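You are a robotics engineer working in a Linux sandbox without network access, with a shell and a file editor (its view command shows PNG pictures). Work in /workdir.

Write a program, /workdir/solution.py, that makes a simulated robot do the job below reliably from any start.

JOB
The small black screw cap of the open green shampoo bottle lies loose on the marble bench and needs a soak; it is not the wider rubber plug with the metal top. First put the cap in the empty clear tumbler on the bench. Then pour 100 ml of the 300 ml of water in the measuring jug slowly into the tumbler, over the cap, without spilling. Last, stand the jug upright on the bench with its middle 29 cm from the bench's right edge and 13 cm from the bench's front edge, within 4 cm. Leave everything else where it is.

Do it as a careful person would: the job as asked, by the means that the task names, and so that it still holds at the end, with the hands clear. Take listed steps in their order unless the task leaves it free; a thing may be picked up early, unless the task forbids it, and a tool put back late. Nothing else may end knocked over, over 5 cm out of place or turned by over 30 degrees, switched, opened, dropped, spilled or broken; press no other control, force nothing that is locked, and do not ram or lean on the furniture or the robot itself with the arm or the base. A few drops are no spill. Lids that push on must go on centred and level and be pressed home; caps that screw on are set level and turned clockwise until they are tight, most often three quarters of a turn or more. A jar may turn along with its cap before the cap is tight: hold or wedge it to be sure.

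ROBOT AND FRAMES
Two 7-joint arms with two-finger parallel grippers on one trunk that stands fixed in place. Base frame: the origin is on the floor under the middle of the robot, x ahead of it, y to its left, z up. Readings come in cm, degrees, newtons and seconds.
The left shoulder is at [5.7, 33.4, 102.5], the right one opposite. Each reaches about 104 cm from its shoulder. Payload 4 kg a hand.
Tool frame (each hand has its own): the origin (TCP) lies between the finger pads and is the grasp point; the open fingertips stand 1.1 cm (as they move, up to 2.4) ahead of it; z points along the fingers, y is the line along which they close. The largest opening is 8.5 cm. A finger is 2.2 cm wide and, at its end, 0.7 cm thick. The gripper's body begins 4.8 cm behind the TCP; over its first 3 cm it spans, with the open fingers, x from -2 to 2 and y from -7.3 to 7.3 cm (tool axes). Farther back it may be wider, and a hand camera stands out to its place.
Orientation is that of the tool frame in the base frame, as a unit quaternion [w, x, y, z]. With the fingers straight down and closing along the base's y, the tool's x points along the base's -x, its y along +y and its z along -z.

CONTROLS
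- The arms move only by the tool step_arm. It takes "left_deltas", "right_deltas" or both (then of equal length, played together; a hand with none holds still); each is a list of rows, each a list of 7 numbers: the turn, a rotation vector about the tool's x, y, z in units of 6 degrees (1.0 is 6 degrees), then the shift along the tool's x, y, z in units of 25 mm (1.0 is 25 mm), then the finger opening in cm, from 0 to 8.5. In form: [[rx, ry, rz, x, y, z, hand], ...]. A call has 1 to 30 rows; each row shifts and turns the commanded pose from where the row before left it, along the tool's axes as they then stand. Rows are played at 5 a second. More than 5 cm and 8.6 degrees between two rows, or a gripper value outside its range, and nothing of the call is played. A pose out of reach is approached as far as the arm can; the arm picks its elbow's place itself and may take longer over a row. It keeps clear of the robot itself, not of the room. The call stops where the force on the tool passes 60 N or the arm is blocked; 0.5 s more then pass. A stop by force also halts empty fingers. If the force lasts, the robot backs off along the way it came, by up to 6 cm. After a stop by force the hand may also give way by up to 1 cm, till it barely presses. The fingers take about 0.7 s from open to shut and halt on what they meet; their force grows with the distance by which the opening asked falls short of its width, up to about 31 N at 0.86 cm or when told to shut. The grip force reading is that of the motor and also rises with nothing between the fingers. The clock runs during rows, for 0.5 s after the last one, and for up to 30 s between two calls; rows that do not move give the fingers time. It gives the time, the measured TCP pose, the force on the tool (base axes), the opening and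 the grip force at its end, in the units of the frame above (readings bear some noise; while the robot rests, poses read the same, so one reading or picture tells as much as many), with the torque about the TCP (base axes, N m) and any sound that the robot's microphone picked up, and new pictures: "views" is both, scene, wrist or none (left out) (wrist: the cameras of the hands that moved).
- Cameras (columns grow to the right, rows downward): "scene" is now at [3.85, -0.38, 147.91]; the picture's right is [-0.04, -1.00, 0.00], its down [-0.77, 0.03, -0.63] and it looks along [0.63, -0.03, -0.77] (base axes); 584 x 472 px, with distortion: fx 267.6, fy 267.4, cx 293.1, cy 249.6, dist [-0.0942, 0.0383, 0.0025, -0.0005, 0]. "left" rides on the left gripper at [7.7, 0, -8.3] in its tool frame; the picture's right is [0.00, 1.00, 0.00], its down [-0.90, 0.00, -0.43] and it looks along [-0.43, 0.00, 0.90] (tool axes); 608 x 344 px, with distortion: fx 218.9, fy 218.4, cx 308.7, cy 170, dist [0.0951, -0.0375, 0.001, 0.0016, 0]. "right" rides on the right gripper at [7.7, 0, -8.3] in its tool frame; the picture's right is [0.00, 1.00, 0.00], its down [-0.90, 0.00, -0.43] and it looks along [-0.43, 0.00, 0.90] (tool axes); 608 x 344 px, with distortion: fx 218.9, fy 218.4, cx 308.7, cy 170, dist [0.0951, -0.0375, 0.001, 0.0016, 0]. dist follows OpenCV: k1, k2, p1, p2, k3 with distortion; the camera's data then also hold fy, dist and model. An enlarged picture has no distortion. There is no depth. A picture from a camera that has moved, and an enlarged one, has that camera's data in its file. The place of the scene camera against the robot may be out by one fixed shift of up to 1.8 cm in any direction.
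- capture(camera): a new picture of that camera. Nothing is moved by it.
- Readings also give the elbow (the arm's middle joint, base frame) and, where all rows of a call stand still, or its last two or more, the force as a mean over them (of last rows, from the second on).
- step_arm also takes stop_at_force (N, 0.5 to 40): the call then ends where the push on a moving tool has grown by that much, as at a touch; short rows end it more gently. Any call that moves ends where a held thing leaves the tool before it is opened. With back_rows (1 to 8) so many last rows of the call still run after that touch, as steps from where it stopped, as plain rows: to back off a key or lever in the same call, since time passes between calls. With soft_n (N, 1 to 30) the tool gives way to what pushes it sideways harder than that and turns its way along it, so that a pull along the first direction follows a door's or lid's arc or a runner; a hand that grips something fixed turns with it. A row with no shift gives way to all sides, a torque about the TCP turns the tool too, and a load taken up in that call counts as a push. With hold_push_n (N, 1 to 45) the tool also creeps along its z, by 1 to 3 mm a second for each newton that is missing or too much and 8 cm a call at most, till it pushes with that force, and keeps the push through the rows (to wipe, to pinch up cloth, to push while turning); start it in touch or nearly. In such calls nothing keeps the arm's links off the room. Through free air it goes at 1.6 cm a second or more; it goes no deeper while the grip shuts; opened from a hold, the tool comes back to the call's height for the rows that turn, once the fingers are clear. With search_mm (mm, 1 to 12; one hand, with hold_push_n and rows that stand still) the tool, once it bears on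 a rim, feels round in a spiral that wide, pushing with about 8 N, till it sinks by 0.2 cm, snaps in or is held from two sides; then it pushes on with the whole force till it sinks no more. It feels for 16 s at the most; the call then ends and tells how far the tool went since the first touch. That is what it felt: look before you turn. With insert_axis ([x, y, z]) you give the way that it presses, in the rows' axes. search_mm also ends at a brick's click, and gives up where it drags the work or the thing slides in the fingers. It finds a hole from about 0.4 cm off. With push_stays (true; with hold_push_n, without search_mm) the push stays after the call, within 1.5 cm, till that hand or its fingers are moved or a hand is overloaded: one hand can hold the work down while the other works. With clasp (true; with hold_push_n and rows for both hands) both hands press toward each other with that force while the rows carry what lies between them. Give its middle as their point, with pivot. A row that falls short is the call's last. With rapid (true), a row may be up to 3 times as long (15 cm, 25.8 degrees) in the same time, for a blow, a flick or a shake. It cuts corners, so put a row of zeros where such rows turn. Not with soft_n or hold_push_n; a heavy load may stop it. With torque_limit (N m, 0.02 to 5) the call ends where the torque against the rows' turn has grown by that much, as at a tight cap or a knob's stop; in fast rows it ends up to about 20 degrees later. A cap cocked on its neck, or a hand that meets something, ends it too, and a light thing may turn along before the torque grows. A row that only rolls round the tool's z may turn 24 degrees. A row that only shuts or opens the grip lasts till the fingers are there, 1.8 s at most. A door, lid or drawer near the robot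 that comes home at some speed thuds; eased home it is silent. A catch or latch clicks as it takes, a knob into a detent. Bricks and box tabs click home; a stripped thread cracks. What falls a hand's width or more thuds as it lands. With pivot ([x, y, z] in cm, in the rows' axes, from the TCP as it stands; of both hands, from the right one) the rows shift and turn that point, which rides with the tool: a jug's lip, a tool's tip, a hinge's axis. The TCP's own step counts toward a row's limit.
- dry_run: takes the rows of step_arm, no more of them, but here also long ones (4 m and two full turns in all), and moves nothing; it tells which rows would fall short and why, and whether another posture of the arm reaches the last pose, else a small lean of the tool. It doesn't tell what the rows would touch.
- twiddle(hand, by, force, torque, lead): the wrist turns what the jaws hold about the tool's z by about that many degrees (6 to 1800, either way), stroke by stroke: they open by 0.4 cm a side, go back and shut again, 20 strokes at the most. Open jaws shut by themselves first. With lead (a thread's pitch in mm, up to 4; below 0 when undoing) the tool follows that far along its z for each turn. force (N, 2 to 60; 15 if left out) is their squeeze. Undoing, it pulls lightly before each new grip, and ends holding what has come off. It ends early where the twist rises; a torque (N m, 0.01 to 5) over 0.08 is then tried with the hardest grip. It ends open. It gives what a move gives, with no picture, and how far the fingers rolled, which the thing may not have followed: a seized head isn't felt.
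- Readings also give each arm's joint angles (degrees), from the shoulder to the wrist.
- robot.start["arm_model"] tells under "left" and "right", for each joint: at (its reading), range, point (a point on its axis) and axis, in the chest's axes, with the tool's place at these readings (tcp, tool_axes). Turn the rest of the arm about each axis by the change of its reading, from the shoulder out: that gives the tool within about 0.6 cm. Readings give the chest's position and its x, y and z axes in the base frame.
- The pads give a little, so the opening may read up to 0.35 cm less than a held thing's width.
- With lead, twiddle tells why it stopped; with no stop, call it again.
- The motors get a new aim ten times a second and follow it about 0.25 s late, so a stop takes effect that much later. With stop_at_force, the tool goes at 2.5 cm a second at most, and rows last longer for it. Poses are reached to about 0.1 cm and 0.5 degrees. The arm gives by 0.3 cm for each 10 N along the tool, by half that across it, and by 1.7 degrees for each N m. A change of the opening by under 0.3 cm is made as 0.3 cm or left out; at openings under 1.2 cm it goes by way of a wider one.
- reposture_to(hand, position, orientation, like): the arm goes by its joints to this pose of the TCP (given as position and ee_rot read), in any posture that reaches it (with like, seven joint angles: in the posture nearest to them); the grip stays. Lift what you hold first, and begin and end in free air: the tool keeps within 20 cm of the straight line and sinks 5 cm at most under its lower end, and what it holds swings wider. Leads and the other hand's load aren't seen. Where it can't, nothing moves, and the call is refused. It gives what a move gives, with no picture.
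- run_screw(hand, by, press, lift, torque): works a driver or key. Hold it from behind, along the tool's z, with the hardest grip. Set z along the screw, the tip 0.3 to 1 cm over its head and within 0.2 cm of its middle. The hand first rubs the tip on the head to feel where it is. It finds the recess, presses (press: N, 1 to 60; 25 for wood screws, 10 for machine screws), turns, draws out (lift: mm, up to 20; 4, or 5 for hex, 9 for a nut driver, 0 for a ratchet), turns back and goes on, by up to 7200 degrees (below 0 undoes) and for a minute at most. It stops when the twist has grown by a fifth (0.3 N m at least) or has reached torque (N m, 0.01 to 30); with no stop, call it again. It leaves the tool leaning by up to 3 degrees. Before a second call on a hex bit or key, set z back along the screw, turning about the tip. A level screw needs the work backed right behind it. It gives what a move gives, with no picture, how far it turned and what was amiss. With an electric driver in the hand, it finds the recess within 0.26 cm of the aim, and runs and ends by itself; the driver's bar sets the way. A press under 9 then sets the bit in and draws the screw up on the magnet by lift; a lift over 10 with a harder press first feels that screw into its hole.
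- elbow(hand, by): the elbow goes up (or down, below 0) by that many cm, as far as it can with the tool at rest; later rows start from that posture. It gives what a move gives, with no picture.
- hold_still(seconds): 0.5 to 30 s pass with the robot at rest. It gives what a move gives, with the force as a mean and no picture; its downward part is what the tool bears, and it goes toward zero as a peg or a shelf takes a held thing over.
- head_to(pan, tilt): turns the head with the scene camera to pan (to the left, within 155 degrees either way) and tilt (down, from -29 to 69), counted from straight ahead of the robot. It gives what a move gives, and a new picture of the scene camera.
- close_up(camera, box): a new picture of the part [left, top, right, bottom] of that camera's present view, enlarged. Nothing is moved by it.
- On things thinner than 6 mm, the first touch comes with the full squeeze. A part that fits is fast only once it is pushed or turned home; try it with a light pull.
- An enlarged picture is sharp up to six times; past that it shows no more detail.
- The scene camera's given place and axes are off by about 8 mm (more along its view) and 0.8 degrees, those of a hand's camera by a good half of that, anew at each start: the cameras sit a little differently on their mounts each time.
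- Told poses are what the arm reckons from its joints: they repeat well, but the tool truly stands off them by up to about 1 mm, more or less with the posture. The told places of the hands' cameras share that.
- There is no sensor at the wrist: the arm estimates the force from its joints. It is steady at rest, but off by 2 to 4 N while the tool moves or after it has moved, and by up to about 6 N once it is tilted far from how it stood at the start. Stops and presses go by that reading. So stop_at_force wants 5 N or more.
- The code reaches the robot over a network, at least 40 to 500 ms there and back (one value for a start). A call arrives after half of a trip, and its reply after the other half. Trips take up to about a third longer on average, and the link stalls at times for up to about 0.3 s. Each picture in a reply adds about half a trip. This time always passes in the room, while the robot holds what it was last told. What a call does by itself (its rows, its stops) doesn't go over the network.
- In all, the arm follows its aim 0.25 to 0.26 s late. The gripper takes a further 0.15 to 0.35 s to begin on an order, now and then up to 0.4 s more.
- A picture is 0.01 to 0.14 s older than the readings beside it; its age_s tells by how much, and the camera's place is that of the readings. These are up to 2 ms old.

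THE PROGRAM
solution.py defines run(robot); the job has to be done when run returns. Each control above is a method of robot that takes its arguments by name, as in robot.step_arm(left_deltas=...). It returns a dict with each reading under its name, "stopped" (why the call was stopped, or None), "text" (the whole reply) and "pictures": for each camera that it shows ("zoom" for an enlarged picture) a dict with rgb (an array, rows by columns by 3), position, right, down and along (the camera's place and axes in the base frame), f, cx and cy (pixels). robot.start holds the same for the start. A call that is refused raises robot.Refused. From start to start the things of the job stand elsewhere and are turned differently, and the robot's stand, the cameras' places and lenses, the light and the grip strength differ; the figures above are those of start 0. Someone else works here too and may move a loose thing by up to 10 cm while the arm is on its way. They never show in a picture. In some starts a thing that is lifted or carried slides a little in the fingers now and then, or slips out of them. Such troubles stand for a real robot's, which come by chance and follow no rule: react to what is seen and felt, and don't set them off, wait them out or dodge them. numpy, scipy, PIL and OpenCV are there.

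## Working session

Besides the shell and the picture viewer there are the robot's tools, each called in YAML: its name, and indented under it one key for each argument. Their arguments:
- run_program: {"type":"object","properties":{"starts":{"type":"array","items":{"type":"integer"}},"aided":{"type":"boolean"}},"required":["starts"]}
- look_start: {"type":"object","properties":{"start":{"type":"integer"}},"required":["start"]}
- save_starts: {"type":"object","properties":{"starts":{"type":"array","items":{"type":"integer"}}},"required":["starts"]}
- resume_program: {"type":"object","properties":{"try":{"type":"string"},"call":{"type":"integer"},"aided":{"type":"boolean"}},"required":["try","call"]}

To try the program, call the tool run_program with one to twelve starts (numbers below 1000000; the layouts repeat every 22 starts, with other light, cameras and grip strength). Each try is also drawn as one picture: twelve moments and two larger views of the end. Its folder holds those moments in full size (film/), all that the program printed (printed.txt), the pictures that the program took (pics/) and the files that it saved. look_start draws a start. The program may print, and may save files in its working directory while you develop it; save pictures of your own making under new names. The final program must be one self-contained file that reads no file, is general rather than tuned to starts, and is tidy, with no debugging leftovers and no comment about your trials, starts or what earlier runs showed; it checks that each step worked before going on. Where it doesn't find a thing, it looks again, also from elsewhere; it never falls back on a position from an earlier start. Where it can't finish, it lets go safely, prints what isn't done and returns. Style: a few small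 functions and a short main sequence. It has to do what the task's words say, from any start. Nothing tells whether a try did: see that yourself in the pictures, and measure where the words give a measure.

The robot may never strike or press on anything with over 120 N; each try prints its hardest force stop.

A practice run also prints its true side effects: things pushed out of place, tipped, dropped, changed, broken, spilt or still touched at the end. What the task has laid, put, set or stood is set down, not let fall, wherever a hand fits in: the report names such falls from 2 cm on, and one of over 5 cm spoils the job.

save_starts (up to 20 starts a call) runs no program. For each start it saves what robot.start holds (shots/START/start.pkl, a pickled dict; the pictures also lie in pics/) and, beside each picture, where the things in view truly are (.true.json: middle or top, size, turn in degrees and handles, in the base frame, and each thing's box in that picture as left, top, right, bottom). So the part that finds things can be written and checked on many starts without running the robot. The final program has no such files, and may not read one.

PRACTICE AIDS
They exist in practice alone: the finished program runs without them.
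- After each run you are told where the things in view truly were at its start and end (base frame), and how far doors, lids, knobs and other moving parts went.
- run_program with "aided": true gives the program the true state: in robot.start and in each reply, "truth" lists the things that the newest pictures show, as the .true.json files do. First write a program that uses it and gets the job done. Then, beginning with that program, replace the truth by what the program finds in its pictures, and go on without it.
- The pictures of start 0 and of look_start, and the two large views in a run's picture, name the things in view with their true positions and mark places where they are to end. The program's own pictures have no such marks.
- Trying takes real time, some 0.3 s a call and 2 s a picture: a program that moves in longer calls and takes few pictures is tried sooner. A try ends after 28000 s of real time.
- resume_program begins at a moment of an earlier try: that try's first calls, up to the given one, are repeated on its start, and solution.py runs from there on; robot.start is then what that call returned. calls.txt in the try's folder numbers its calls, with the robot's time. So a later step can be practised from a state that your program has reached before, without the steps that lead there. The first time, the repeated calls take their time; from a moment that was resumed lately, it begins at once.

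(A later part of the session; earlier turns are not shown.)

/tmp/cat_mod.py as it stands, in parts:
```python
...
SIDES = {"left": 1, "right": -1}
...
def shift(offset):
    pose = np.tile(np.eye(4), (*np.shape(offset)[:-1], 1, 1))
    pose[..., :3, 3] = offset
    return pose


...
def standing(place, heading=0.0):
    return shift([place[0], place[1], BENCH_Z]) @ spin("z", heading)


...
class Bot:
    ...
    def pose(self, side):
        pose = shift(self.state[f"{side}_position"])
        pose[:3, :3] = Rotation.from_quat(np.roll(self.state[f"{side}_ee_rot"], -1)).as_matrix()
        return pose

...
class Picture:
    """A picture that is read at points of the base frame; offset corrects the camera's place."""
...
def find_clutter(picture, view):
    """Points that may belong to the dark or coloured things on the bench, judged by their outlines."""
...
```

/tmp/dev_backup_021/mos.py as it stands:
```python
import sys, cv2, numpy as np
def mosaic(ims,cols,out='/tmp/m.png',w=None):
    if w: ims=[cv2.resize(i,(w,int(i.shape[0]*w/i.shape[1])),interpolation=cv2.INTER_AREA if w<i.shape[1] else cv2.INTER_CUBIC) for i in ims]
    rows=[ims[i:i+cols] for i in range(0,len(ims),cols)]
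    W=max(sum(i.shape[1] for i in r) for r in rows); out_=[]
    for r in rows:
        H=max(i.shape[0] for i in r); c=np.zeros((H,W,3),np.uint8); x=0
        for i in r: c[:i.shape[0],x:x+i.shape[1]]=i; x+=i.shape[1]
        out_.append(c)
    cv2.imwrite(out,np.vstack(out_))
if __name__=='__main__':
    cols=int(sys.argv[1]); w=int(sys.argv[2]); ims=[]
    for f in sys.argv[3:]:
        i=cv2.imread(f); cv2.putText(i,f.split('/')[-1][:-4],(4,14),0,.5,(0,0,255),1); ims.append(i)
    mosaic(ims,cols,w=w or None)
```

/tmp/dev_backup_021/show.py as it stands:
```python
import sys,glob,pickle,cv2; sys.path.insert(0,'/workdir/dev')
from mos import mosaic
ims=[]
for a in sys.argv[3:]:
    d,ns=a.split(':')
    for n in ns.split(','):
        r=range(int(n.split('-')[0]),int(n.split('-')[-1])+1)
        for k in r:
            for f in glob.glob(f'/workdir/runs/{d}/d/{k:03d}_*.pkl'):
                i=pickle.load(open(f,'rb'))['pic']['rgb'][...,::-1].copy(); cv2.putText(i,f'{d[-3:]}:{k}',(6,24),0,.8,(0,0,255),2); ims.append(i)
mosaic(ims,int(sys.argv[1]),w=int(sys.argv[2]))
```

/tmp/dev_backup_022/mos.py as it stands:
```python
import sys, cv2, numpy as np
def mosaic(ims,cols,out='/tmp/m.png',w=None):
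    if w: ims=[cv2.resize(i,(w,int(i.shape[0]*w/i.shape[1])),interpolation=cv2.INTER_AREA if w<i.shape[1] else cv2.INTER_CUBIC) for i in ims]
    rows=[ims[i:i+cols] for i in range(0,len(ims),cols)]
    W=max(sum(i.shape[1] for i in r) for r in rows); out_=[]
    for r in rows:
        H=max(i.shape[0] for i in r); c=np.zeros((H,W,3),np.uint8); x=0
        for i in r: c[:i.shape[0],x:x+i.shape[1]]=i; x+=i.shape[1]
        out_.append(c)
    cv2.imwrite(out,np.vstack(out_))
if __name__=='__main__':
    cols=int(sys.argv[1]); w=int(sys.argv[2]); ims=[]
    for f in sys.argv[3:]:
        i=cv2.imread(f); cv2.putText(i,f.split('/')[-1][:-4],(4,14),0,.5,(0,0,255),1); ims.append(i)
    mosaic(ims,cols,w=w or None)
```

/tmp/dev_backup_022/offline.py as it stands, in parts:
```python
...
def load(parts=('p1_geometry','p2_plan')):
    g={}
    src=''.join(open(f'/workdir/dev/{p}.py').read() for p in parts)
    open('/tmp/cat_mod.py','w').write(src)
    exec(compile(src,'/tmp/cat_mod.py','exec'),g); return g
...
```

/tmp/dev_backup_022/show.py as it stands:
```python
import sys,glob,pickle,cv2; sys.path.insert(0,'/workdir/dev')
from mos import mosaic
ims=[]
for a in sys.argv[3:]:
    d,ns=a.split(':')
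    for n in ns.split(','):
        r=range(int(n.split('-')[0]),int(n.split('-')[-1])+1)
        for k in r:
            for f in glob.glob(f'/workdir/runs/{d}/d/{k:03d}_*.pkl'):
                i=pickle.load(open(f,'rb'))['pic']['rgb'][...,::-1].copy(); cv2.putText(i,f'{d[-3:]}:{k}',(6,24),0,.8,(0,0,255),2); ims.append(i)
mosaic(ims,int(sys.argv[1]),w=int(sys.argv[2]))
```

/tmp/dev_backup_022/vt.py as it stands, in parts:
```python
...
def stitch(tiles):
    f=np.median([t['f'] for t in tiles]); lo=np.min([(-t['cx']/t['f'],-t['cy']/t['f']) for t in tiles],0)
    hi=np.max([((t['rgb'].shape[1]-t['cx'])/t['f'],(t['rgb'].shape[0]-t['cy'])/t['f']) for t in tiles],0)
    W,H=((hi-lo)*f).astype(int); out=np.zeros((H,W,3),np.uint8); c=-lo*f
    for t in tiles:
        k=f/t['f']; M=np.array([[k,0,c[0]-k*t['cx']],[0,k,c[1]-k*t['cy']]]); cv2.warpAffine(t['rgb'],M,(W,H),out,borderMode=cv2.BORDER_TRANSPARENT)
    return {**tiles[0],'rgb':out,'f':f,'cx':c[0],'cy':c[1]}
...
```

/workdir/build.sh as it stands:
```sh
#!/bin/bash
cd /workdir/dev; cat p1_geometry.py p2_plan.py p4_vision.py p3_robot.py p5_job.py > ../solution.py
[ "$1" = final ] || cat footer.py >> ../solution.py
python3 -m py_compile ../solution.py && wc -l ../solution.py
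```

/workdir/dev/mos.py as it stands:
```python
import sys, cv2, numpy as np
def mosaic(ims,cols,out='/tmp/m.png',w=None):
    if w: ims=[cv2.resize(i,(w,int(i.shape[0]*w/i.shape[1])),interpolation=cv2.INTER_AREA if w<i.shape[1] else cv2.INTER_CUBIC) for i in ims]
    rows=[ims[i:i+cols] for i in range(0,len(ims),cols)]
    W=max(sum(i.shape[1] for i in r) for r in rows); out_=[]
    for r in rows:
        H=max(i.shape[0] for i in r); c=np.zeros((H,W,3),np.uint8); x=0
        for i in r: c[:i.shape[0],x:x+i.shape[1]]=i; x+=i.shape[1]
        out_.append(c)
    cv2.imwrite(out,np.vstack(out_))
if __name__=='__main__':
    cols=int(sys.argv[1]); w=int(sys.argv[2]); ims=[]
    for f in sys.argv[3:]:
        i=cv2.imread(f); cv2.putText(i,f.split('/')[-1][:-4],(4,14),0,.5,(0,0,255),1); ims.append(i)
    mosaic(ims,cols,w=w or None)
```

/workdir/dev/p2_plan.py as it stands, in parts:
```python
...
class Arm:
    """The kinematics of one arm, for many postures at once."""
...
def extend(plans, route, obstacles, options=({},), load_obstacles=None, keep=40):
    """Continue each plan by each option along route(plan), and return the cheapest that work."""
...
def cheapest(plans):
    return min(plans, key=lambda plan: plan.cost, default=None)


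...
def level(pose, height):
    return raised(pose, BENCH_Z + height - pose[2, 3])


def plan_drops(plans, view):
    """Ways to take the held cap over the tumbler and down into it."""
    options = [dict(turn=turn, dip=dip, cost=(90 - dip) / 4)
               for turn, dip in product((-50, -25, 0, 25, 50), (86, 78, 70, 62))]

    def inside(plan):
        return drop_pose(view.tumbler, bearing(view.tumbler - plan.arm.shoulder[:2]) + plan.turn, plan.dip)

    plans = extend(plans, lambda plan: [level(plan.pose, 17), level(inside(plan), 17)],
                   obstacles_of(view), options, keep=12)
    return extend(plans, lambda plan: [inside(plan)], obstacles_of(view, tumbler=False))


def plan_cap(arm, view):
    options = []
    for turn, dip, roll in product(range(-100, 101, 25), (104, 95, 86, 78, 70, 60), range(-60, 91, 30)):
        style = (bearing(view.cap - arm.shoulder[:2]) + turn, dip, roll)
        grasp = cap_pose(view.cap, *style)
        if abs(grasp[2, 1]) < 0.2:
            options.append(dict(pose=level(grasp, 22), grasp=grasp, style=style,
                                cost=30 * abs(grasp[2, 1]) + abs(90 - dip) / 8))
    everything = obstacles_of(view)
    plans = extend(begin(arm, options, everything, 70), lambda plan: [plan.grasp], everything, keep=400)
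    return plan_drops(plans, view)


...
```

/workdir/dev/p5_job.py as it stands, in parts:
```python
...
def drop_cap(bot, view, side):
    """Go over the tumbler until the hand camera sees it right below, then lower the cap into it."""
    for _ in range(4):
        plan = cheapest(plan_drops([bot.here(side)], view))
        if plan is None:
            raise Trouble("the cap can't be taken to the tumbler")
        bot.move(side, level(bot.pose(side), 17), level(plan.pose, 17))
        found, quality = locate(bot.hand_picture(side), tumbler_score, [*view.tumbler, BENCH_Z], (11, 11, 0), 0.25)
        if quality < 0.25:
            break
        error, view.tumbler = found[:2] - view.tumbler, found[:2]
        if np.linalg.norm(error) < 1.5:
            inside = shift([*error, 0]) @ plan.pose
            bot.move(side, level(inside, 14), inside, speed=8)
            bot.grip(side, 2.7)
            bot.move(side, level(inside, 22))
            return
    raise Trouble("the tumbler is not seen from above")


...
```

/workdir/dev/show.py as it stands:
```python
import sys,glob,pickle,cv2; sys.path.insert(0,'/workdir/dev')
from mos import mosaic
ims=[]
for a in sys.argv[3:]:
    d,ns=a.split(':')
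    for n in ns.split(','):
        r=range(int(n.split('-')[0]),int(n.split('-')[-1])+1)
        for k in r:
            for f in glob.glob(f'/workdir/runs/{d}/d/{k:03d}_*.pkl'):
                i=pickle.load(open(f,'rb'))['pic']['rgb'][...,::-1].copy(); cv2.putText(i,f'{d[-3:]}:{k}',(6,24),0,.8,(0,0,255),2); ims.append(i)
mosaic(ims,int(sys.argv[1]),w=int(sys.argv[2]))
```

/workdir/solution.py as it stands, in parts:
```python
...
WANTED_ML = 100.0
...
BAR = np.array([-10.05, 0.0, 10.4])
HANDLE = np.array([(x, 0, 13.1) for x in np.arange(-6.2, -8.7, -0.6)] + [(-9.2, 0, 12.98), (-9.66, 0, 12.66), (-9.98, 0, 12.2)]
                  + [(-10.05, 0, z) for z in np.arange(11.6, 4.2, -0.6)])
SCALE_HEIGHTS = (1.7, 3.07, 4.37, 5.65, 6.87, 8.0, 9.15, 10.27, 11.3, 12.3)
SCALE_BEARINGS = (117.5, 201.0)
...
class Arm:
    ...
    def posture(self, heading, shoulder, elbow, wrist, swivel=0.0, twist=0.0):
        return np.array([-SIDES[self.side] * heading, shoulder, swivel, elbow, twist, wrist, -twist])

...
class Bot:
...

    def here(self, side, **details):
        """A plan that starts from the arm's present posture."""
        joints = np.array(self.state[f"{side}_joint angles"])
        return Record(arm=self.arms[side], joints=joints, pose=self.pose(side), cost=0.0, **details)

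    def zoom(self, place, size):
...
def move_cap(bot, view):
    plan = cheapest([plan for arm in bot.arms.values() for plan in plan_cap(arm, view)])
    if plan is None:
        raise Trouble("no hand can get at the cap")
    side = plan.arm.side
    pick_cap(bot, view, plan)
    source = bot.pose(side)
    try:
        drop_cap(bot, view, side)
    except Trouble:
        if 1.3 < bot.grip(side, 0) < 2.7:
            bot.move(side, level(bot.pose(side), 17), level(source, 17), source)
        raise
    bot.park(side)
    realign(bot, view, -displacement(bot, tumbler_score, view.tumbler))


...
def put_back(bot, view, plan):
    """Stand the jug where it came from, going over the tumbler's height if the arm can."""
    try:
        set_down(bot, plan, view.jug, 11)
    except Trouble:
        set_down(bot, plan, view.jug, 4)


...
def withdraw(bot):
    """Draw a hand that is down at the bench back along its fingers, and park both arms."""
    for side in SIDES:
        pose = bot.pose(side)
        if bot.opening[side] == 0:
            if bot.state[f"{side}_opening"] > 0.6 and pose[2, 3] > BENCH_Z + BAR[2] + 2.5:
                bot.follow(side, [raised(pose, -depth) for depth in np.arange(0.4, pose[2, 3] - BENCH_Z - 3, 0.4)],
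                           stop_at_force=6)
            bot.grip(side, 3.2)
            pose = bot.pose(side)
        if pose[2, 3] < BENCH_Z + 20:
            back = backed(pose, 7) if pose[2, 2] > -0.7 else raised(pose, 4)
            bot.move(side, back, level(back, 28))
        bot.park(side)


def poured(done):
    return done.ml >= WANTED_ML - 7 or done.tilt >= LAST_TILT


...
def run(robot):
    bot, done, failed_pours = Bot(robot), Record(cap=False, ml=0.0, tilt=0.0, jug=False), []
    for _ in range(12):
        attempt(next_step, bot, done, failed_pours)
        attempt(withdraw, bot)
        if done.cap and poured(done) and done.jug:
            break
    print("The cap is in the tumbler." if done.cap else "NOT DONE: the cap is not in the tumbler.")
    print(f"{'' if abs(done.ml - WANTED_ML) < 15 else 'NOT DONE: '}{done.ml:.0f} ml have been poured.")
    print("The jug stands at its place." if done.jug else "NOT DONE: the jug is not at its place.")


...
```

```bash
cd /workdir && export OMP_NUM_THREADS=1; python3 - <<'E'
def sub(f,a,b):
    s=open(f'dev/{f}.py').read(); assert s.count(a)==1,(f,a,s.count(a)); open(f'dev/{f}.py','w').write(s.replace(a,b))
sub('p2_plan','''def plan_drops(plans, view):''','''def lookout(drop):
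    """The pose above the tumbler from which the hand camera sees its rim past the fingers."""
    return level(drop @ shift([-4.5, 0, 0]), 17)


def plan_drops(plans, view):''')
sub('p2_plan','''    plans = extend(plans, lambda plan: [level(plan.pose, 17), level(inside(plan), 17)],
''','''    plans = extend(plans, lambda plan: [level(plan.pose, 17), lookout(inside(plan)), level(inside(plan), 16)],
''')
sub('p5_job','''level(bot.pose(side), 17), level(plan.pose, 17))
        found''','''level(bot.pose(side), 17), lookout(plan.pose))
        found''')
sub('p5_job','''level(inside, 14), inside, speed=8)''','''level(inside, 16), inside, speed=8)''')
E
grep -n "183" -l /dev/null; grep -n "TROUBLE\|STOP" runs/022_start{182,183,187}/log.txt; cat runs/022_start183/printed.txt; sed -n 1,200p /tmp/t7.py
```

```text
runs/022_start182/log.txt:31:[  48.2    94] 22 next_step TROUBLE injected drop
runs/022_start182/log.txt:33:[  51.6    98] 24 withdraw TROUBLE the left hand did not arrive: it fell short
runs/022_start182/log.txt:95:[ 141.9   298] 66 tip TROUBLE step_arm was refused: row 1 steps farther than a row can; nothing moved
runs/022_start182/log.txt:101:[ 160.6   328] 72 next_step TROUBLE step_arm was refused: row 1 steps farther than a row can; nothing moved
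runs/022_start183/log.txt:106:[ 148.3   688] STOP 77 step_arm stopped in row 10 (right hand): the force on the tool changed by as much as was asked; the commanded pose now lies on the row's line, as far along as the tool got
runs/022_start183/log.txt:109:[ 152.8   694] 79 withdraw TROUBLE reposture_to was refused: it found no way there; nothing moved
runs/022_start187/log.txt:31:[  49.0   113] 22 next_step TROUBLE the tumbler is not seen from above
runs/022_start187/log.txt:33:[  53.5   118] 24 withdraw TROUBLE the left hand did not arrive: it fell short
runs/022_start187/log.txt:131:[ 174.4   651] 93 next_step TROUBLE injected mid pour
Trouble: reposture_to was refused: it found no way there; nothing moved.
The cap is in the tumbler.
95 ml have been poured.
The jug stands at its place.
import sys; sys.path.insert(0,'/workdir/dev')
from vt import *
globals().update(load(('p1_geometry','p2_plan','p3_robot','p4_vision','p5_job')))
st=pickle.load(open('/workdir/shots/0/start.pkl','rb')); arms=[Arm(st,s) for s in SIDES]
for a in arms:
    for h in (5,-25):
        T=a.forward(a.posture(SIDES[a.side]*h,22,62,90)[None])[0][0]; print(a.side,h,T[:3,3],T[:3,2],T[:3,0])
ims=[];LUT=cv2.applyColorMap(np.arange(256,dtype=np.uint8)[None],2)[0]; V={}
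class B:
    def park(s,x): pass
    def panorama(s): return Picture(pano(s.d),s.head_offset)
    def head_picture(s,p,z): return Picture(get(s.d,'jugz')['pic'],s.head_offset)
for i,d in enumerate(DIRS):
    b=B(); b.d=d; b.head_offset=np.zeros(3); x=get(d,'scene'); tt=np.array(tru(x,'tumbler')['centre'][:2]); J=tjug(x); cap=np.array(tru(x,'lid')['centre'][:2]); t=time.time()
    v,P=survey(b); v.cap=find_cap(b,P,v); v.clutter=cl=find_clutter(P,v); e=v.cap-cap; V[int(d[-3:])]=v
    print(d[-3:],b.head_offset[2].round(2),'cap',e,'tum',v.tumbler-tt-e,'jug',(v.jug-J)[:2,3]-e,round(bearing((np.linalg.inv(J)@v.jug)[:2,0])),'goal-jug',v.goal-(cap+[1,-54])-(v.jug-J)[:2,3],round(time.time()-t,1),flush=True)
    if i%2==0:
        f=v.front; im=np.full((50*6,130*6,3),255,np.uint8)
        for p in cl[np.argsort(cl[:,2])]: cv2.rectangle(im,(int((68-p[1])*6),int((f+48-p[0])*6),6,6),tuple(int(q) for q in LUT[int((p[2]-80)*21)]),-1)
        bt=np.array(([t['centre'][:2] for t in things(x) if 'shampoo' in t['name'] and t['centre'][1]>0]+[[0,0]])[0])
        for p,rr in ((tt,3.9),(J[:2,3],5.7),(cap,1),(bt,1.2)): p=p+e; cv2.circle(im,(int((68.5-p[1])*6),int((f+48.5-p[0])*6)),int(rr*6),(0,0,0))
        ims+=[im]
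pickle.dump(V,open('/tmp/V.pkl','wb')); mosaic(ims[:10],2)
```

```bash
cd /workdir && export OMP_NUM_THREADS=1; python3 - <<'E'
def sub(f,a,b):
    s=open(f'dev/{f}.py').read(); assert s.count(a)==1,(f,a,s.count(a)); open(f'dev/{f}.py','w').write(s.replace(a,b))
sub('p1_geometry','''HANDLE = np.array([(x, 0, 13.1) for x in np.arange(-6.2, -8.7, -0.6)] + [(-9.2, 0, 12.98), (-9.66, 0, 12.66), (-9.98, 0, 12.2)]
                  + [(-10.05''','''HANDLE = np.array([(x, 0, 13.1) for x in np.arange(-6.2, -8.7, -0.6)]
                  + [(-9.2, 0, 12.98), (-9.66, 0, 12.66), (-9.98, 0, 12.2)]
                  + [(-10.05''')
sub('p3_robot','''    def here(self, side, **details):
        """A plan that starts from the arm's present posture."""
        joints = np.array(self.state[f"{side}_joint angles"])
        return Record(arm=self.arms[side], joints=joints, pose=self.pose(side), cost=0.0, **details)
''','''    def holds(self, side):
        return self.opening[side] == 0 and self.state[f"{side}_opening"] > 0.6

    def here(self, side):
        """A plan that starts from the arm's present posture."""
        joints = np.array(self.state[f"{side}_joint angles"])
        return Record(arm=self.arms[side], joints=joints, pose=self.pose(side), cost=0.0)
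''')
sub('p5_job','''    except Trouble:
        put_back(bot, view, plan)
        raise
''','''    except Trouble:
        if bot.holds(plan.arm.side):
            put_back(bot, view, plan)
        raise
''')
sub('p5_job','''            if bot.state[f"{side}_opening"] > 0.6 and pose[2, 3]''','''            if bot.holds(side) and pose[2, 3]''')
sub('p5_job','''    print(f"{'' if abs(done.ml - WANTED_ML) < 15 else 'NOT DONE: '}{done.ml:.0f} ml have been poured.")
''','''    print("About" if abs(done.ml - WANTED_ML) < 15 else "NOT DONE: about", f"{done.ml:.0f} ml have been poured.")
''')
E
./build.sh final; awk 'length>120{print FILENAME": "FNR": "length}' solution.py; python3 -m pyflakes solution.py 2>&1 | head; python3 - <<'E'
import re,ast
s=open('/workdir/solution.py').read(); t=ast.parse(s)
names=set()
for n in ast.walk(t):
    if isinstance(n,(ast.FunctionDef,ast.ClassDef)): names.add(n.name)
for n in t.body:
    if isinstance(n,ast.Assign):
        for x in ast.walk(n.targets[0]):
            if isinstance(x,ast.Name): names.add(x.id)
print([n for n in names if len(re.findall(r'\b'+n+r'\b',s))<2])
E
sed -i 's/v,P=survey(b)/v,P=survey(b)/; s/class B:/withdraw=lambda b:None\nsurvey.__globals__["withdraw"]=withdraw\nclass B:/' /tmp/t7.py; time python3 /tmp/t7.py
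```

```text
1048 ../solution.py
python3.13: No module named pyflakes
['run']
left 5 [ 56.08  37.25 114.01] [ 0.1   0.01 -0.99] [0.99 0.09 0.1 ]
left -25 [ 51.49  11.64 114.01] [ 0.09 -0.04 -0.99] [ 0.9  -0.42  0.1 ]
right 5 [ 56.08 -37.23 114.01] [ 0.1  -0.01 -0.99] [ 0.99 -0.09  0.1 ]
right -25 [ 51.49 -11.62 114.01] [ 0.09  0.04 -0.99] [0.9  0.42 0.1 ]
114 0.22 cap [0.4  1.21] tum [0.14 0.27] jug [0.27 0.7 ] -3 goal-jug [0.87 0.21] 6.7
115 0.03 cap [-1.98 -0.1 ] tum [0.07 0.3 ] jug [-0.3   0.57] 1 goal-jug [ 0.45 -0.19] 7.2
116 -0.1 cap [-0.67 -1.63] tum [0.18 0.6 ] jug [-0.03  0.64] -1 goal-jug [ 0.49 -0.93] 6.1
117 -0.08 cap [0.71 0.06] tum [-0.1   0.11] jug [-0.66  0.22] -1 goal-jug [ 0.11 -0.2 ] 6.3
118 0.41 cap [-1.42 -1.06] tum [0.11 0.44] jug [-0.27  0.76] -1 goal-jug [ 0.6  -0.16] 7.1
119 1.07 cap [-0.11 -1.48] tum [-0.09  0.18] jug [-0.69  0.53] 0 goal-jug [ 0.4  -0.02] 8.6
120 1.5 cap [-2.04 -1.61] tum [0.07 0.08] jug [0.09 0.16] 1 goal-jug [-0.2  -0.23] 9.1
121 -0.03 cap [-0.87 -0.74] tum [0.12 0.12] jug [-0.21  0.63] 0 goal-jug [ 0.63 -0.12] 9.5
122 -0.13 cap [-1.67 -1.17] tum [0.37 0.36] jug [0.27 0.53] 0 goal-jug [ 0.47 -0.82] 9.7
123 0.34 cap [-1.    1.46] tum [0.14 0.06] jug [-0.18  0.42] 0 goal-jug [0.56 0.67] 8.2
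124 0.0 cap [-0.29 -0.08] tum [-0.14  0.08] jug [-0.69  0.53] -4 goal-jug [0.44 0.2 ] 10.4
125 -0.13 cap [-1.16  0.94] tum [0.33 0.  ] jug [-0.81  0.17] -2 goal-jug [0.52 0.52] 8.7
126 1.86 cap [-0.6   0.34] tum [-0.08  0.09] jug [-0.57  0.19] -1 goal-jug [0.42 0.01] 9.1
127 -0.51 cap [-0.38 -1.3 ] tum [0.06 0.16] jug [0.08 0.25] 0 goal-jug [ 0.21 -0.27] 9.3
128 0.22 cap [ 0.62 -0.43] tum [0.04 0.07] jug [-0.41  0.23] -2 goal-jug [0.3  0.73] 10.7
129 -0.67 cap [-1.18 -0.08] tum [ 0.27 -0.04] jug [-0.71  0.2 ] -2 goal-jug [0.24 0.94] 10.0
130 0.22 cap [-2.09  0.81] tum [0.41 0.16] jug [0.49 0.31] -1 goal-jug [0.42 0.33] 8.6
131 -0.04 cap [-0.6  -0.01] tum [ 0.03 -0.01] jug [-0.57 -0.04] 1 goal-jug [-0.3   0.55] 9.1
132 2.09 cap [-1.67 -0.59] tum [0.4  0.13] jug [0.25 0.17] -1 goal-jug [ 0.22 -0.64] 9.8
133 0.48 cap [-1.51  0.01] tum [0.06 0.03] jug [0.22 0.1 ] 1 goal-jug [0.02 0.19] 10.2
real	2m56.243s
user	2m48.475s
sys	0m7.631s
```

```bash
cd /workdir && ./build.sh && rm -rf /tmp/faults && mkdir /tmp/faults && echo "droplow drophigh capback midpour droplow" > /tmp/faults/list
```

```text
1135 ../solution.py
```

run_program:
  starts: [199,204,209,208,201,202,205,211]
  aided: true

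```text
start 199: the program ran to its end; ended at 186 s after 86 calls; force stops 0; side effects: none; picture: runs/023_start199/film.png
truly, at the start (base frame, cm): lid middle [72.0, 24.0, 80.8], turned -90.0 degrees; tumbler middle [75.2, 13.0, 84.6], turned 171.0 degrees; measuring jug middle [70.4, -3.2, 87.3], turned -32.0 degrees; bathroom door middle [27.5, 82.1, 100.4], turned to 0.0 degrees (shut 0.0, open 88.0); door knob middle [57.4, 81.5, 98.5], turned to -0.0 degrees (shut 0.0, open 60.0); door bolt middle [58.4, 78.9, 84.2], slid to 0.0 (shut 0.0, open 2.6)
truly, at the end (base frame, cm): lid middle [76.1, 13.0, 83.3], turned -100.0 degrees; tumbler middle [75.2, 13.0, 84.6], turned 171.0 degrees; measuring jug middle [73.6, -31.3, 87.3], turned -59.0 degrees; front strip top [72.8, -2.7, 80.0], turned -90.0 degrees; bathroom door middle [27.5, 82.1, 100.4], turned to 0.0 degrees (shut 0.0, open 88.0)
truly, parts that move: bathroom door turns from 0 (shut) to 88 (open) degrees: 0 at the start, 0 to 0 on the way, 0 at the end; door knob turns from 0 (shut) to 60 (open) degrees: -0 at the start, -0 to -0 on the way, -0 at the end; door bolt slides from 0 (shut) to 26 (open) mm: 0 at the start, 0 to 0 on the way, 0 at the end; spray trigger turns from 0 (shut) to 20 (open) degrees: -0 at the start, -0 to -0 on the way, -0 at the end; empty soap box flap turns from 0 (shut) to 88 (open) degrees: 62 at the start, 62 to 62 on the way, 62 at the end; shower cap box flap turns from 0 (shut) to 88 (open) degrees: 0 at the start, 0 to 0 on the way, 0 at the end; soap box flap turns from 0 (shut) to 88 (open) degrees: 0 at the start, 0 to 0 on the way, 0 at the end
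The cap is in the tumbler.
About 100 ml have been poured.
The jug stands at its place.

start 204: the program ran to its end; ended at 194 s after 88 calls; force stops 0; side effects: none; picture: runs/023_start204/film.png
truly, at the start (base frame, cm): lid middle [72.0, 24.0, 80.8], turned -90.0 degrees; tumbler middle [65.7, 2.9, 84.6], turned 132.0 degrees; measuring jug middle [76.9, -16.6, 87.3], turned -120.0 degrees; front strip top [72.8, -2.7, 80.0], turned -90.0 degrees
truly, at the end (base frame, cm): lid middle [65.7, 3.0, 83.4], turned -103.0 degrees; tumbler middle [65.7, 2.9, 84.6], turned 132.0 degrees; measuring jug middle [74.1, -32.1, 87.3], turned -58.0 degrees; front strip top [72.8, -2.7, 80.0], turned -90.0 degrees; bathroom door middle [27.5, 82.1, 100.4], turned to 0.0 degrees (shut 0.0, open 88.0)
truly, parts that move: bathroom door turns from 0 (shut) to 88 (open) degrees: 0 at the start, 0 to 0 on the way, 0 at the end; door knob turns from 0 (shut) to 60 (open) degrees: -0 at the start, -0 to -0 on the way, -0 at the end; spray trigger turns from 0 (shut) to 20 (open) degrees: -0 at the start, -0 to -0 on the way, -0 at the end; empty soap box flap turns from 0 (shut) to 88 (open) degrees: 62 at the start, 62 to 62 on the way, 62 at the end; shower cap box flap turns from 0 (shut) to 88 (open) degrees: 0 at the start, 0 to 0 on the way, 0 at the end; soap box flap turns from 0 (shut) to 88 (open) degrees: 0 at the start, 0 to 0 on the way, 0 at the end
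The cap is in the tumbler.
About 104 ml have been poured.
The jug stands at its place.

start 209: the program ran to its end; ended at 194 s after 88 calls; force stops 0; side effects: none; picture: runs/023_start209/film.png
truly, at the start (base frame, cm): lid middle [82.0, 29.0, 80.8], turned -90.0 degrees; tumbler middle [82.1, 17.5, 84.6], turned 6.0 degrees; measuring jug middle [90.4, -6.0, 87.3], turned 102.0 degrees; front strip top [82.8, 2.2, 80.0], turned -90.0 degrees; bathroom door middle [37.5, 87.1, 100.4], turned to 0.0 degrees (shut 0.0, open 88.0)
truly, at the end (base frame, cm): tumbler middle [82.1, 17.5, 84.6], turned 6.0 degrees; measuring jug middle [84.1, -23.5, 87.3], turned 59.0 degrees; front strip top [82.8, 2.2, 80.0], turned -90.0 degrees; bathroom door middle [37.5, 87.1, 100.4], turned to 0.0 degrees (shut 0.0, open 88.0)
truly, parts that move: bathroom door turns from 0 (shut) to 88 (open) degrees: 0 at the start, 0 to 0 on the way, 0 at the end; spray trigger turns from 0 (shut) to 20 (open) degrees: -0 at the start, -0 to -0 on the way, -0 at the end; empty soap box flap turns from 0 (shut) to 88 (open) degrees: 62 at the start, 62 to 62 on the way, 62 at the end; shower cap box flap turns from 0 (shut) to 88 (open) degrees: 0 at the start, 0 to 0 on the way, 0 at the end; soap box flap turns from 0 (shut) to 88 (open) degrees: 0 at the start, 0 to 0 on the way, 0 at the end
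The cap is in the tumbler.
About 108 ml have been poured.
The jug stands at its place.

start 208: the program ran to its end; ended at 211 s after 111 calls; force stops 0; side effects: none; picture: runs/023_start208/film.png
truly, at the start (base frame, cm): lid middle [77.0, 29.0, 80.8], turned -90.0 degrees; tumbler middle [82.0, 18.7, 84.6], turned -158.0 degrees; measuring jug middle [70.6, -0.6, 87.3], turned -90.0 degrees
truly, at the end (base frame, cm): tumbler middle [82.0, 18.7, 84.6], turned -158.0 degrees; measuring jug middle [77.0, -23.6, 87.3], turned -136.0 degrees; front strip top [77.8, 2.2, 80.0], turned -90.0 degrees; bathroom door middle [32.5, 87.1, 100.4], turned to 0.0 degrees (shut 0.0, open 88.0)
truly, parts that move: bathroom door turns from 0 (shut) to 88 (open) degrees: 0 at the start, 0 to 0 on the way, 0 at the end; spray trigger turns from 0 (shut) to 20 (open) degrees: -0 at the start, -0 to -0 on the way, -0 at the end; empty soap box flap turns from 0 (shut) to 88 (open) degrees: 62 at the start, 62 to 62 on the way, 62 at the end; shower cap box flap turns from 0 (shut) to 88 (open) degrees: 0 at the start, 0 to 0 on the way, 0 at the end; soap box flap turns from 0 (shut) to 88 (open) degrees: 0 at the start, 0 to 0 on the way, 0 at the end
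Trouble: injected drop.
The cap is in the tumbler.
About 108 ml have been poured.
The jug stands at its place.

start 201: the program ran to its end; ended at 316 s after 130 calls; force stops 0; side effects: none; picture: runs/023_start201/film.png
truly, at the start (base frame, cm): lid middle [77.0, 34.0, 80.8], turned -90.0 degrees; tumbler middle [69.5, 8.5, 84.6], turned 56.0 degrees; measuring jug middle [74.3, -8.9, 87.3], turned 69.0 degrees; front strip top [77.8, 7.2, 80.0], turned -90.0 degrees; bathroom door middle [32.5, 92.1, 100.4], turned to 0.0 degrees (shut 0.0, open 88.0)
truly, at the end (base frame, cm): tumbler middle [69.5, 8.5, 84.6], turned 56.0 degrees; measuring jug middle [78.5, -19.5, 87.3], turned 67.0 degrees; front strip top [77.8, 7.2, 80.0], turned -90.0 degrees; bathroom door middle [32.5, 92.1, 100.4], turned to 0.0 degrees (shut 0.0, open 88.0)
truly, parts that move: bathroom door turns from 0 (shut) to 88 (open) degrees: 0 at the start, 0 to 0 on the way, 0 at the end; spray trigger turns from 0 (shut) to 20 (open) degrees: -0 at the start, -0 to -0 on the way, -0 at the end; shower cap box flap turns from 0 (shut) to 88 (open) degrees: 0 at the start, 0 to 0 on the way, 0 at the end; soap box flap turns from 0 (shut) to 88 (open) degrees: 0 at the start, 0 to 0 on the way, 0 at the end; empty soap box flap turns from 0 (shut) to 88 (open) degrees: 62 at the start, 62 to 62 on the way, 62 at the end
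Trouble: injected put back.
The cap is in the tumbler.
About 101 ml have been poured.
The jug stands at its place.

start 202: the program ran to its end; ended at 272 s after 127 calls; force stops 0; side effects: none; picture: runs/023_start202/film.png
truly, at the start (base frame, cm): lid middle [72.0, 24.0, 80.8], turned -90.0 degrees; tumbler middle [72.2, 10.8, 84.6], turned 113.0 degrees; measuring jug middle [66.6, -9.1, 87.3], turned 69.0 degrees; front strip top [72.8, -2.8, 80.0], turned -90.0 degrees
truly, at the end (base frame, cm): tumbler middle [72.2, 10.8, 84.6], turned 113.0 degrees; measuring jug middle [74.2, -29.6, 87.3], turned 41.0 degrees; front strip top [72.8, -2.8, 80.0], turned -90.0 degrees; bathroom door middle [27.5, 82.1, 100.4], turned to 0.0 degrees (shut 0.0, open 88.0)
truly, parts that move: bathroom door turns from 0 (shut) to 88 (open) degrees: 0 at the start, 0 to 0 on the way, 0 at the end; door knob turns from 0 (shut) to 60 (open) degrees: -0 at the start, -0 to -0 on the way, -0 at the end; spray trigger turns from 0 (shut) to 20 (open) degrees: -0 at the start, -0 to -0 on the way, -0 at the end; empty soap box flap turns from 0 (shut) to 88 (open) degrees: 62 at the start, 62 to 62 on the way, 62 at the end; shower cap box flap turns from 0 (shut) to 88 (open) degrees: 0 at the start, 0 to 0 on the way, 0 at the end; soap box flap turns from 0 (shut) to 88 (open) degrees: 0 at the start, 0 to 0 on the way, 0 at the end
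Trouble: injected mid pour.
The cap is in the tumbler.
About 105 ml have been poured.
The jug stands at its place.

start 205: the program ran to its end; ended at 195 s after 81 calls; force stops 0; side effects: none; picture: runs/023_start205/film.png
truly, at the start (base frame, cm): lid middle [82.0, 24.0, 80.8], turned -90.0 degrees; tumbler middle [78.6, 11.8, 84.6], turned -61.0 degrees; measuring jug middle [78.0, -15.4, 87.3], turned -103.0 degrees; front strip top [82.8, -2.8, 80.0], turned -90.0 degrees
truly, at the end (base frame, cm): lid middle [91.7, 27.2, 80.8], turned -58.0 degrees; tumbler middle [78.6, 11.8, 84.6], turned -61.0 degrees; measuring jug middle [78.0, -15.4, 87.3], turned -103.0 degrees; front strip top [82.8, -2.8, 80.0], turned -90.0 degrees; bathroom door middle [37.5, 82.1, 100.4], turned to 0.0 degrees (shut 0.0, open 88.0)
truly, parts that move: bathroom door turns from 0 (shut) to 88 (open) degrees: 0 at the start, 0 to 0 on the way, 0 at the end; spray trigger turns from 0 (shut) to 20 (open) degrees: -0 at the start, -0 to -0 on the way, -0 at the end
Trouble: injected drop.
Trouble: no hand can get at the cap.
Trouble: no hand can get at the cap.
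Trouble: no hand can get at the cap.
Trouble: no hand can get at the cap.
Trouble: no hand can get at the cap.
Trouble: no hand can get at the cap.
Trouble: no hand can get at the cap.
Trouble: no hand can get at the cap.
Trouble: no hand can get at the cap.
Trouble: no hand can get at the cap.
Trouble: no hand can get at the cap.
NOT DONE: the cap is not in the tumbler.
NOT DONE: about 0 ml have been poured.
NOT DONE: the jug is not at its place.

start 211: the program ran to its end; ended at 254 s after 114 calls; force stops 0; side effects: none; picture: runs/023_start211/film.png
truly, at the start (base frame, cm): lid middle [72.0, 29.0, 80.8], turned -90.0 degrees; tumbler middle [72.1, 18.8, 84.6], turned 44.0 degrees; measuring jug middle [76.6, -9.8, 87.3], turned 45.0 degrees; front strip top [72.8, 2.2, 80.0], turned -90.0 degrees
truly, at the end (base frame, cm): tumbler middle [72.1, 18.8, 84.6], turned 44.0 degrees; measuring jug middle [74.6, -24.1, 87.3], turned 19.0 degrees; front strip top [72.8, 2.2, 80.0], turned -90.0 degrees; bathroom door middle [27.5, 87.1, 100.4], turned to 0.0 degrees (shut 0.0, open 88.0)
truly, parts that move: bathroom door turns from 0 (shut) to 88 (open) degrees: 0 at the start, 0 to 0 on the way, 0 at the end; door knob turns from 0 (shut) to 60 (open) degrees: -0 at the start, -0 to -0 on the way, -0 at the end; spray trigger turns from 0 (shut) to 20 (open) degrees: -0 at the start, -0 to -0 on the way, -0 at the end; empty soap box flap turns from 0 (shut) to 88 (open) degrees: 62 at the start, 62 to 62 on the way, 62 at the end; shower cap box flap turns from 0 (shut) to 88 (open) degrees: 0 at the start, 0 to 0 on the way, 0 at the end; soap box flap turns from 0 (shut) to 88 (open) degrees: 0 at the start, 0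 to 0 on the way, 0 at the end
Trouble: injected drop.
The cap is in the tumbler.
About 105 ml have been poured.
The jug stands at its place.
```

```bash
cd /workdir && export OMP_NUM_THREADS=1; sed -n 28,50p runs/023_start205/log.txt; ls runs/023_start205/d | head -30 | tr '\n' ' '; for s in 199 204 209 208 201 202 211; do grep -h "tumbler_score" runs/023_start$s/log.txt | sed -n 6,7p | tr '\n' ' '; echo; done; python3 dev/show.py 2 800 023_start205:27-29
```

```text
[  46.7    94] 18 grip left 0 2.11 [0.5, 1.0, 0.8]
[  46.7    94] INJECT drophigh
[  53.2   104] 22 grip left 0 0.0 [0.7, 0.4, -1.3]
[  53.2   104] 22 next_step TROUBLE injected drop
[  54.6   106] 23 grip left 3.2 3.2 [0.6, 0.5, -1.4]
[  60.0   112] 25 withdraw () -> None
[  60.0   112] 25 withdraw () -> None
[  61.1   123] 29 locate (tumbler_score) -> ([79.1 12.3 80. ], 0.84973305)
[  61.1   125] 29 locate (tumbler_score) -> ([79.17 12.32 79.93], 0.8522939)
[  61.1   129] 29 locate (rim_score) -> ([ 79.7 -12.1  80. ], 0.7669061)
[  61.1   130] 29 locate (rim_score) -> ([ 79.46 -12.03  80.2 ], 0.7798733)
[  61.1   139] 30 locate (tumbler_score) -> ([79.1 12.3 80. ], 0.84973305)
[  61.1   141] 30 locate (rim_score) -> ([ 79.3  -12.01  80.29], 0.8206945)
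[  61.1   141] 30 locate (rim_score) -> ([ 79.66 -12.1   80.  ], 0.8086506)
[  61.1   141] 30 survey () -> (tumbler=[79.1 12.3] goal=[ 84.69 -29.99] jug=[ 79.66 -12.1   80.  ]@80)
[  61.1   142] 30 locate (cap_score) -> ([91.58 27.32 80.85], 0.9124143)
[  61.1   142] 30 locate (cap_score) -> ([76.48 10.57 81.95], -0.010128943)
[  61.1   142] 30 find_cap () -> [91.58 27.32]
[  61.1   143] 30 next_step TROUBLE no hand can get at the cap
[  61.1   143] 30 withdraw () -> None
[  61.1   143] 30 withdraw () -> None
[  75.1   156] 34 locate (tumbler_score) -> ([79.1 12.3 80. ], 0.8513935)
[  75.1   158] 34 locate (tumbler_score) -> ([79.17 12.32 79.93], 0.8540699)
003_scene.pkl 004_zoom.pkl 005_zoom.pkl 006_zoom.pkl 007_pick_cap.dat 007_zoom.pkl 010_left.pkl 011_zoom.pkl 012_zoom.pkl 014_left.pkl 015_zoom.pkl 016_zoom.pkl 026_scene.pkl 027_zoom.pkl 028_zoom.pkl 029_zoom.pkl 030_zoom.pkl 031_scene.pkl 032_zoom.pkl 033_zoom.pkl 034_zoom.pkl 035_zoom.pkl 036_scene.pkl 037_zoom.pkl 038_zoom.pkl 039_zoom.pkl 040_zoom.pkl 041_scene.pkl 042_zoom.pkl 043_zoom.pkl [  51.0   103] 20 locate (tumbler_score) -> ([75.3  12.97 80.  ], 0.9739792) [  63.6   123] 25 locate (tumbler_score) -> ([75.48 13.11 80.  ], 0.75503063) 
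[  54.6    98] 20 locate (tumbler_score) -> ([65.59  2.91 80.  ], 0.52115935) [  66.4   118] 25 locate (tumbler_score) -> ([66.74  3.44 80.  ], 0.9680148) 
[  51.0   103] 20 locate (tumbler_score) -> ([82.16 17.64 80.  ], 0.69993764) [  63.5   123] 25 locate (tumbler_score) -> ([82.25 17.73 80.  ], 0.7304366) 
[  59.0   118] 29 locate (tumbler_score) -> ([82.07 18.87 80.  ], 0.5792392) [  59.0   120] 29 locate (tumbler_score) -> ([82.09 18.89 79.98], 0.583957) 
[  63.0   132] 28 locate (tumbler_score) -> ([69.27  8.93 80.  ], 0.9458924) [  63.0   133] 28 locate (tumbler_score) -> ([69.16  8.93 80.11], 0.94768023) 
[  49.6   105] 20 locate (tumbler_score) -> ([72.26 10.61 80.  ], 0.9107704) [  61.0   123] 25 locate (tumbler_score) -> ([72.43 10.83 80.  ], 0.7278924) 
[  65.7   126] 29 locate (tumbler_score) -> ([72.07 19.   80.  ], 0.85300833) [  65.7   127] 29 locate (tumbler_score) -> ([72.07 19.02 80.  ], 0.85869545) 
```

View /tmp/m.png

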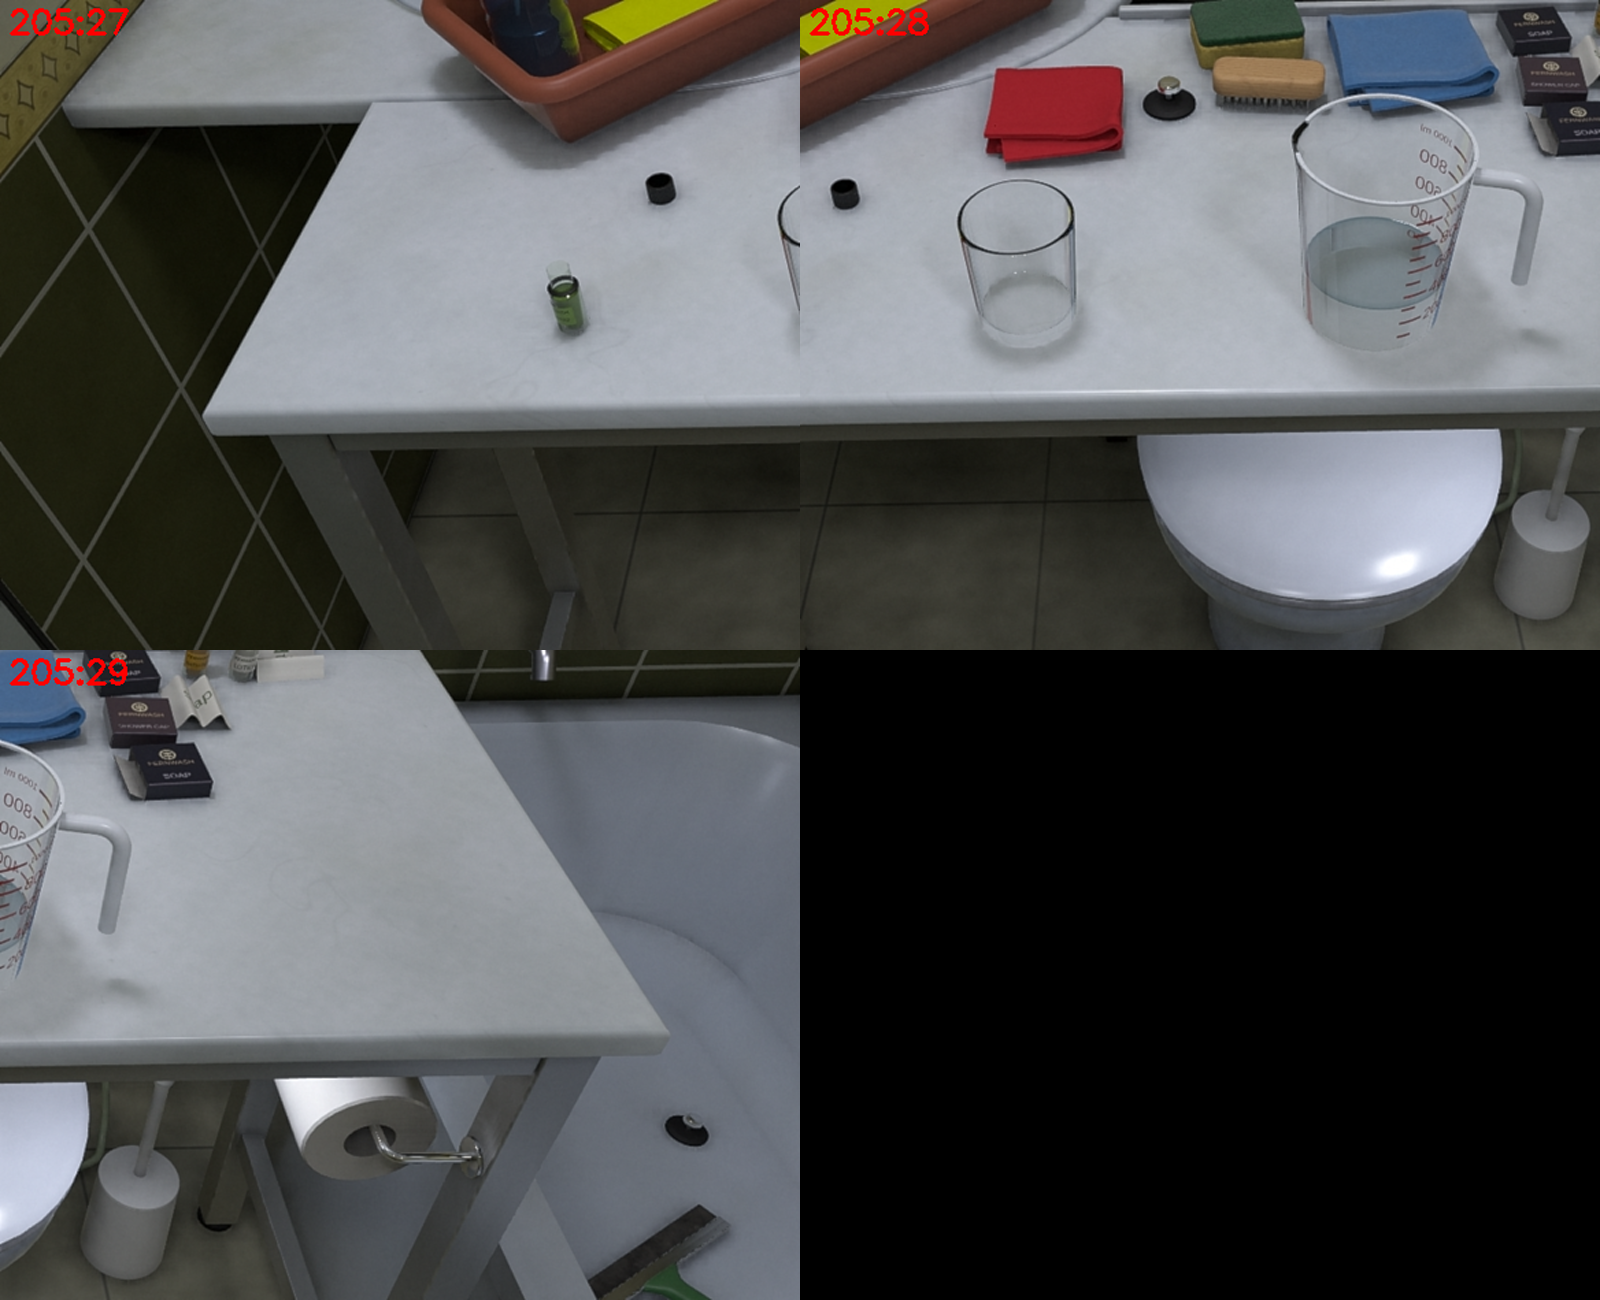

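```bash
cd /workdir && export OMP_NUM_THREADS=1; cat > /tmp/t28.py <<'E'
import sys; sys.path.insert(0,'/workdir/dev')
from vt import *
globals().update(load(('p1_geometry','p2_plan','p3_robot','p4_vision','p5_job')))
r='/workdir/runs/023_start205/d/'
X=[pickle.load(open(r+f'{n:03d}_zoom.pkl','rb')) for n in (27,28,29)]
P=Picture(stitch([x['pic'] for x in X]),X[0]['offset'])
v=Record(tumbler=np.array([79.1,12.3]),jug=standing([79.66,-12.1],80),front=71.69,right=-59,cap=np.array([91.58,27.32]),eye=P.eye)
v.clutter=find_clutter(P,v)
st=pickle.load(open(f'/workdir/shots/{205%22}/start.pkl','rb')); arms=[Arm(st,s) for s in SIDES]
print('clutter dist',cKDTree(v.clutter[:,:2]).query(v.cap))
cl=v.clutter
for x in (95,92,89,86,82,78,74):
    o=[]
    for y in (36,32,28,24,20,16):
        v.cap=np.array([x,y],float); v.clutter=cl[np.linalg.norm(cl[:,:2]-v.cap,axis=1)>2.7]
        c=cheapest([p for a in arms[:1] for p in plan_cap(a,v)])
        o.append(c and f'{c.cost:.0f}/{c.style[1]}')
    print(x,o,flush=True)
E
python3 /tmp/t28.py; sed -i 's/(104, 95, 86, 78, 70, 60)/(104, 95, 86, 78, 70, 60, 50, 40)/' dev/p2_plan.py; python3 /tmp/t28.py
```

```text
clutter dist (6.929249598621772, 5916)
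95 [None, None, None, None, None, None]
92 [None, None, None, None, None, None]
89 ['15/60', '20/60', '16/60', '14/60', None, None]
86 ['27/60', '30/60', '27/60', '20/60', '118/60', None]
82 ['40/70', '105/70', '46/70', '17/70', '28/60', None]
78 ['25/70', '10/78', '39/78', '17/78', '18/70', None]
74 ['10/78', '19/78', '12/78', '10/78', '10/78', '29/70']
clutter dist (6.929249598621772, 5916)
95 ['55/40', '199/40', '25/40', '14/50', '19/40', '56/40']
92 ['26/50', '21/50', '15/50', '14/50', '16/50', '122/50']
89 ['15/60', '20/60', '16/60', '14/60', '35/50', None]
86 ['25/40', '30/60', '27/60', '20/60', '43/50', '194/40']
82 ['40/70', '105/70', '46/70', '17/70', '28/60', None]
78 ['23/40', '10/78', '39/78', '17/78', '18/70', None]
74 ['10/78', '19/78', '12/78', '10/78', '10/78', '29/70']
```

```bash
cd /workdir && export OMP_NUM_THREADS=1; time python3 /tmp/t27.py 2; ./build.sh && rm -rf /tmp/faults && mkdir /tmp/faults && echo "drophigh drophigh drophigh drophigh" > /tmp/faults/list
```

```text
114 [73. 12.] 4.9 [None, None, 'l58', 'l182', 'l185', 'l191', None, None]
114 [73. 12.] 6 [None, None, 'l33', 'l34', 'l35', 'l41', 'l191', None]
114 [73. 12.] 7.5 [None, 'l47', 'l13', 'l12', 'l12', 'l21', 'l195', None]
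115 [67. 18.] 4.9 [None, None, 'l182', 'l187', 'l190', 'r188', 'r125', None]
115 [67. 18.] 6 [None, 'l50', 'l34', 'l36', 'l37', 'r39', 'l36', None]
115 [67. 18.] 7.5 [None, 'l21', 'l11', 'l12', 'l12', 'l13', 'l15', 'l57']
1135 ../solution.py
real	0m54.881s
user	0m53.835s
sys	0m1.028s
```

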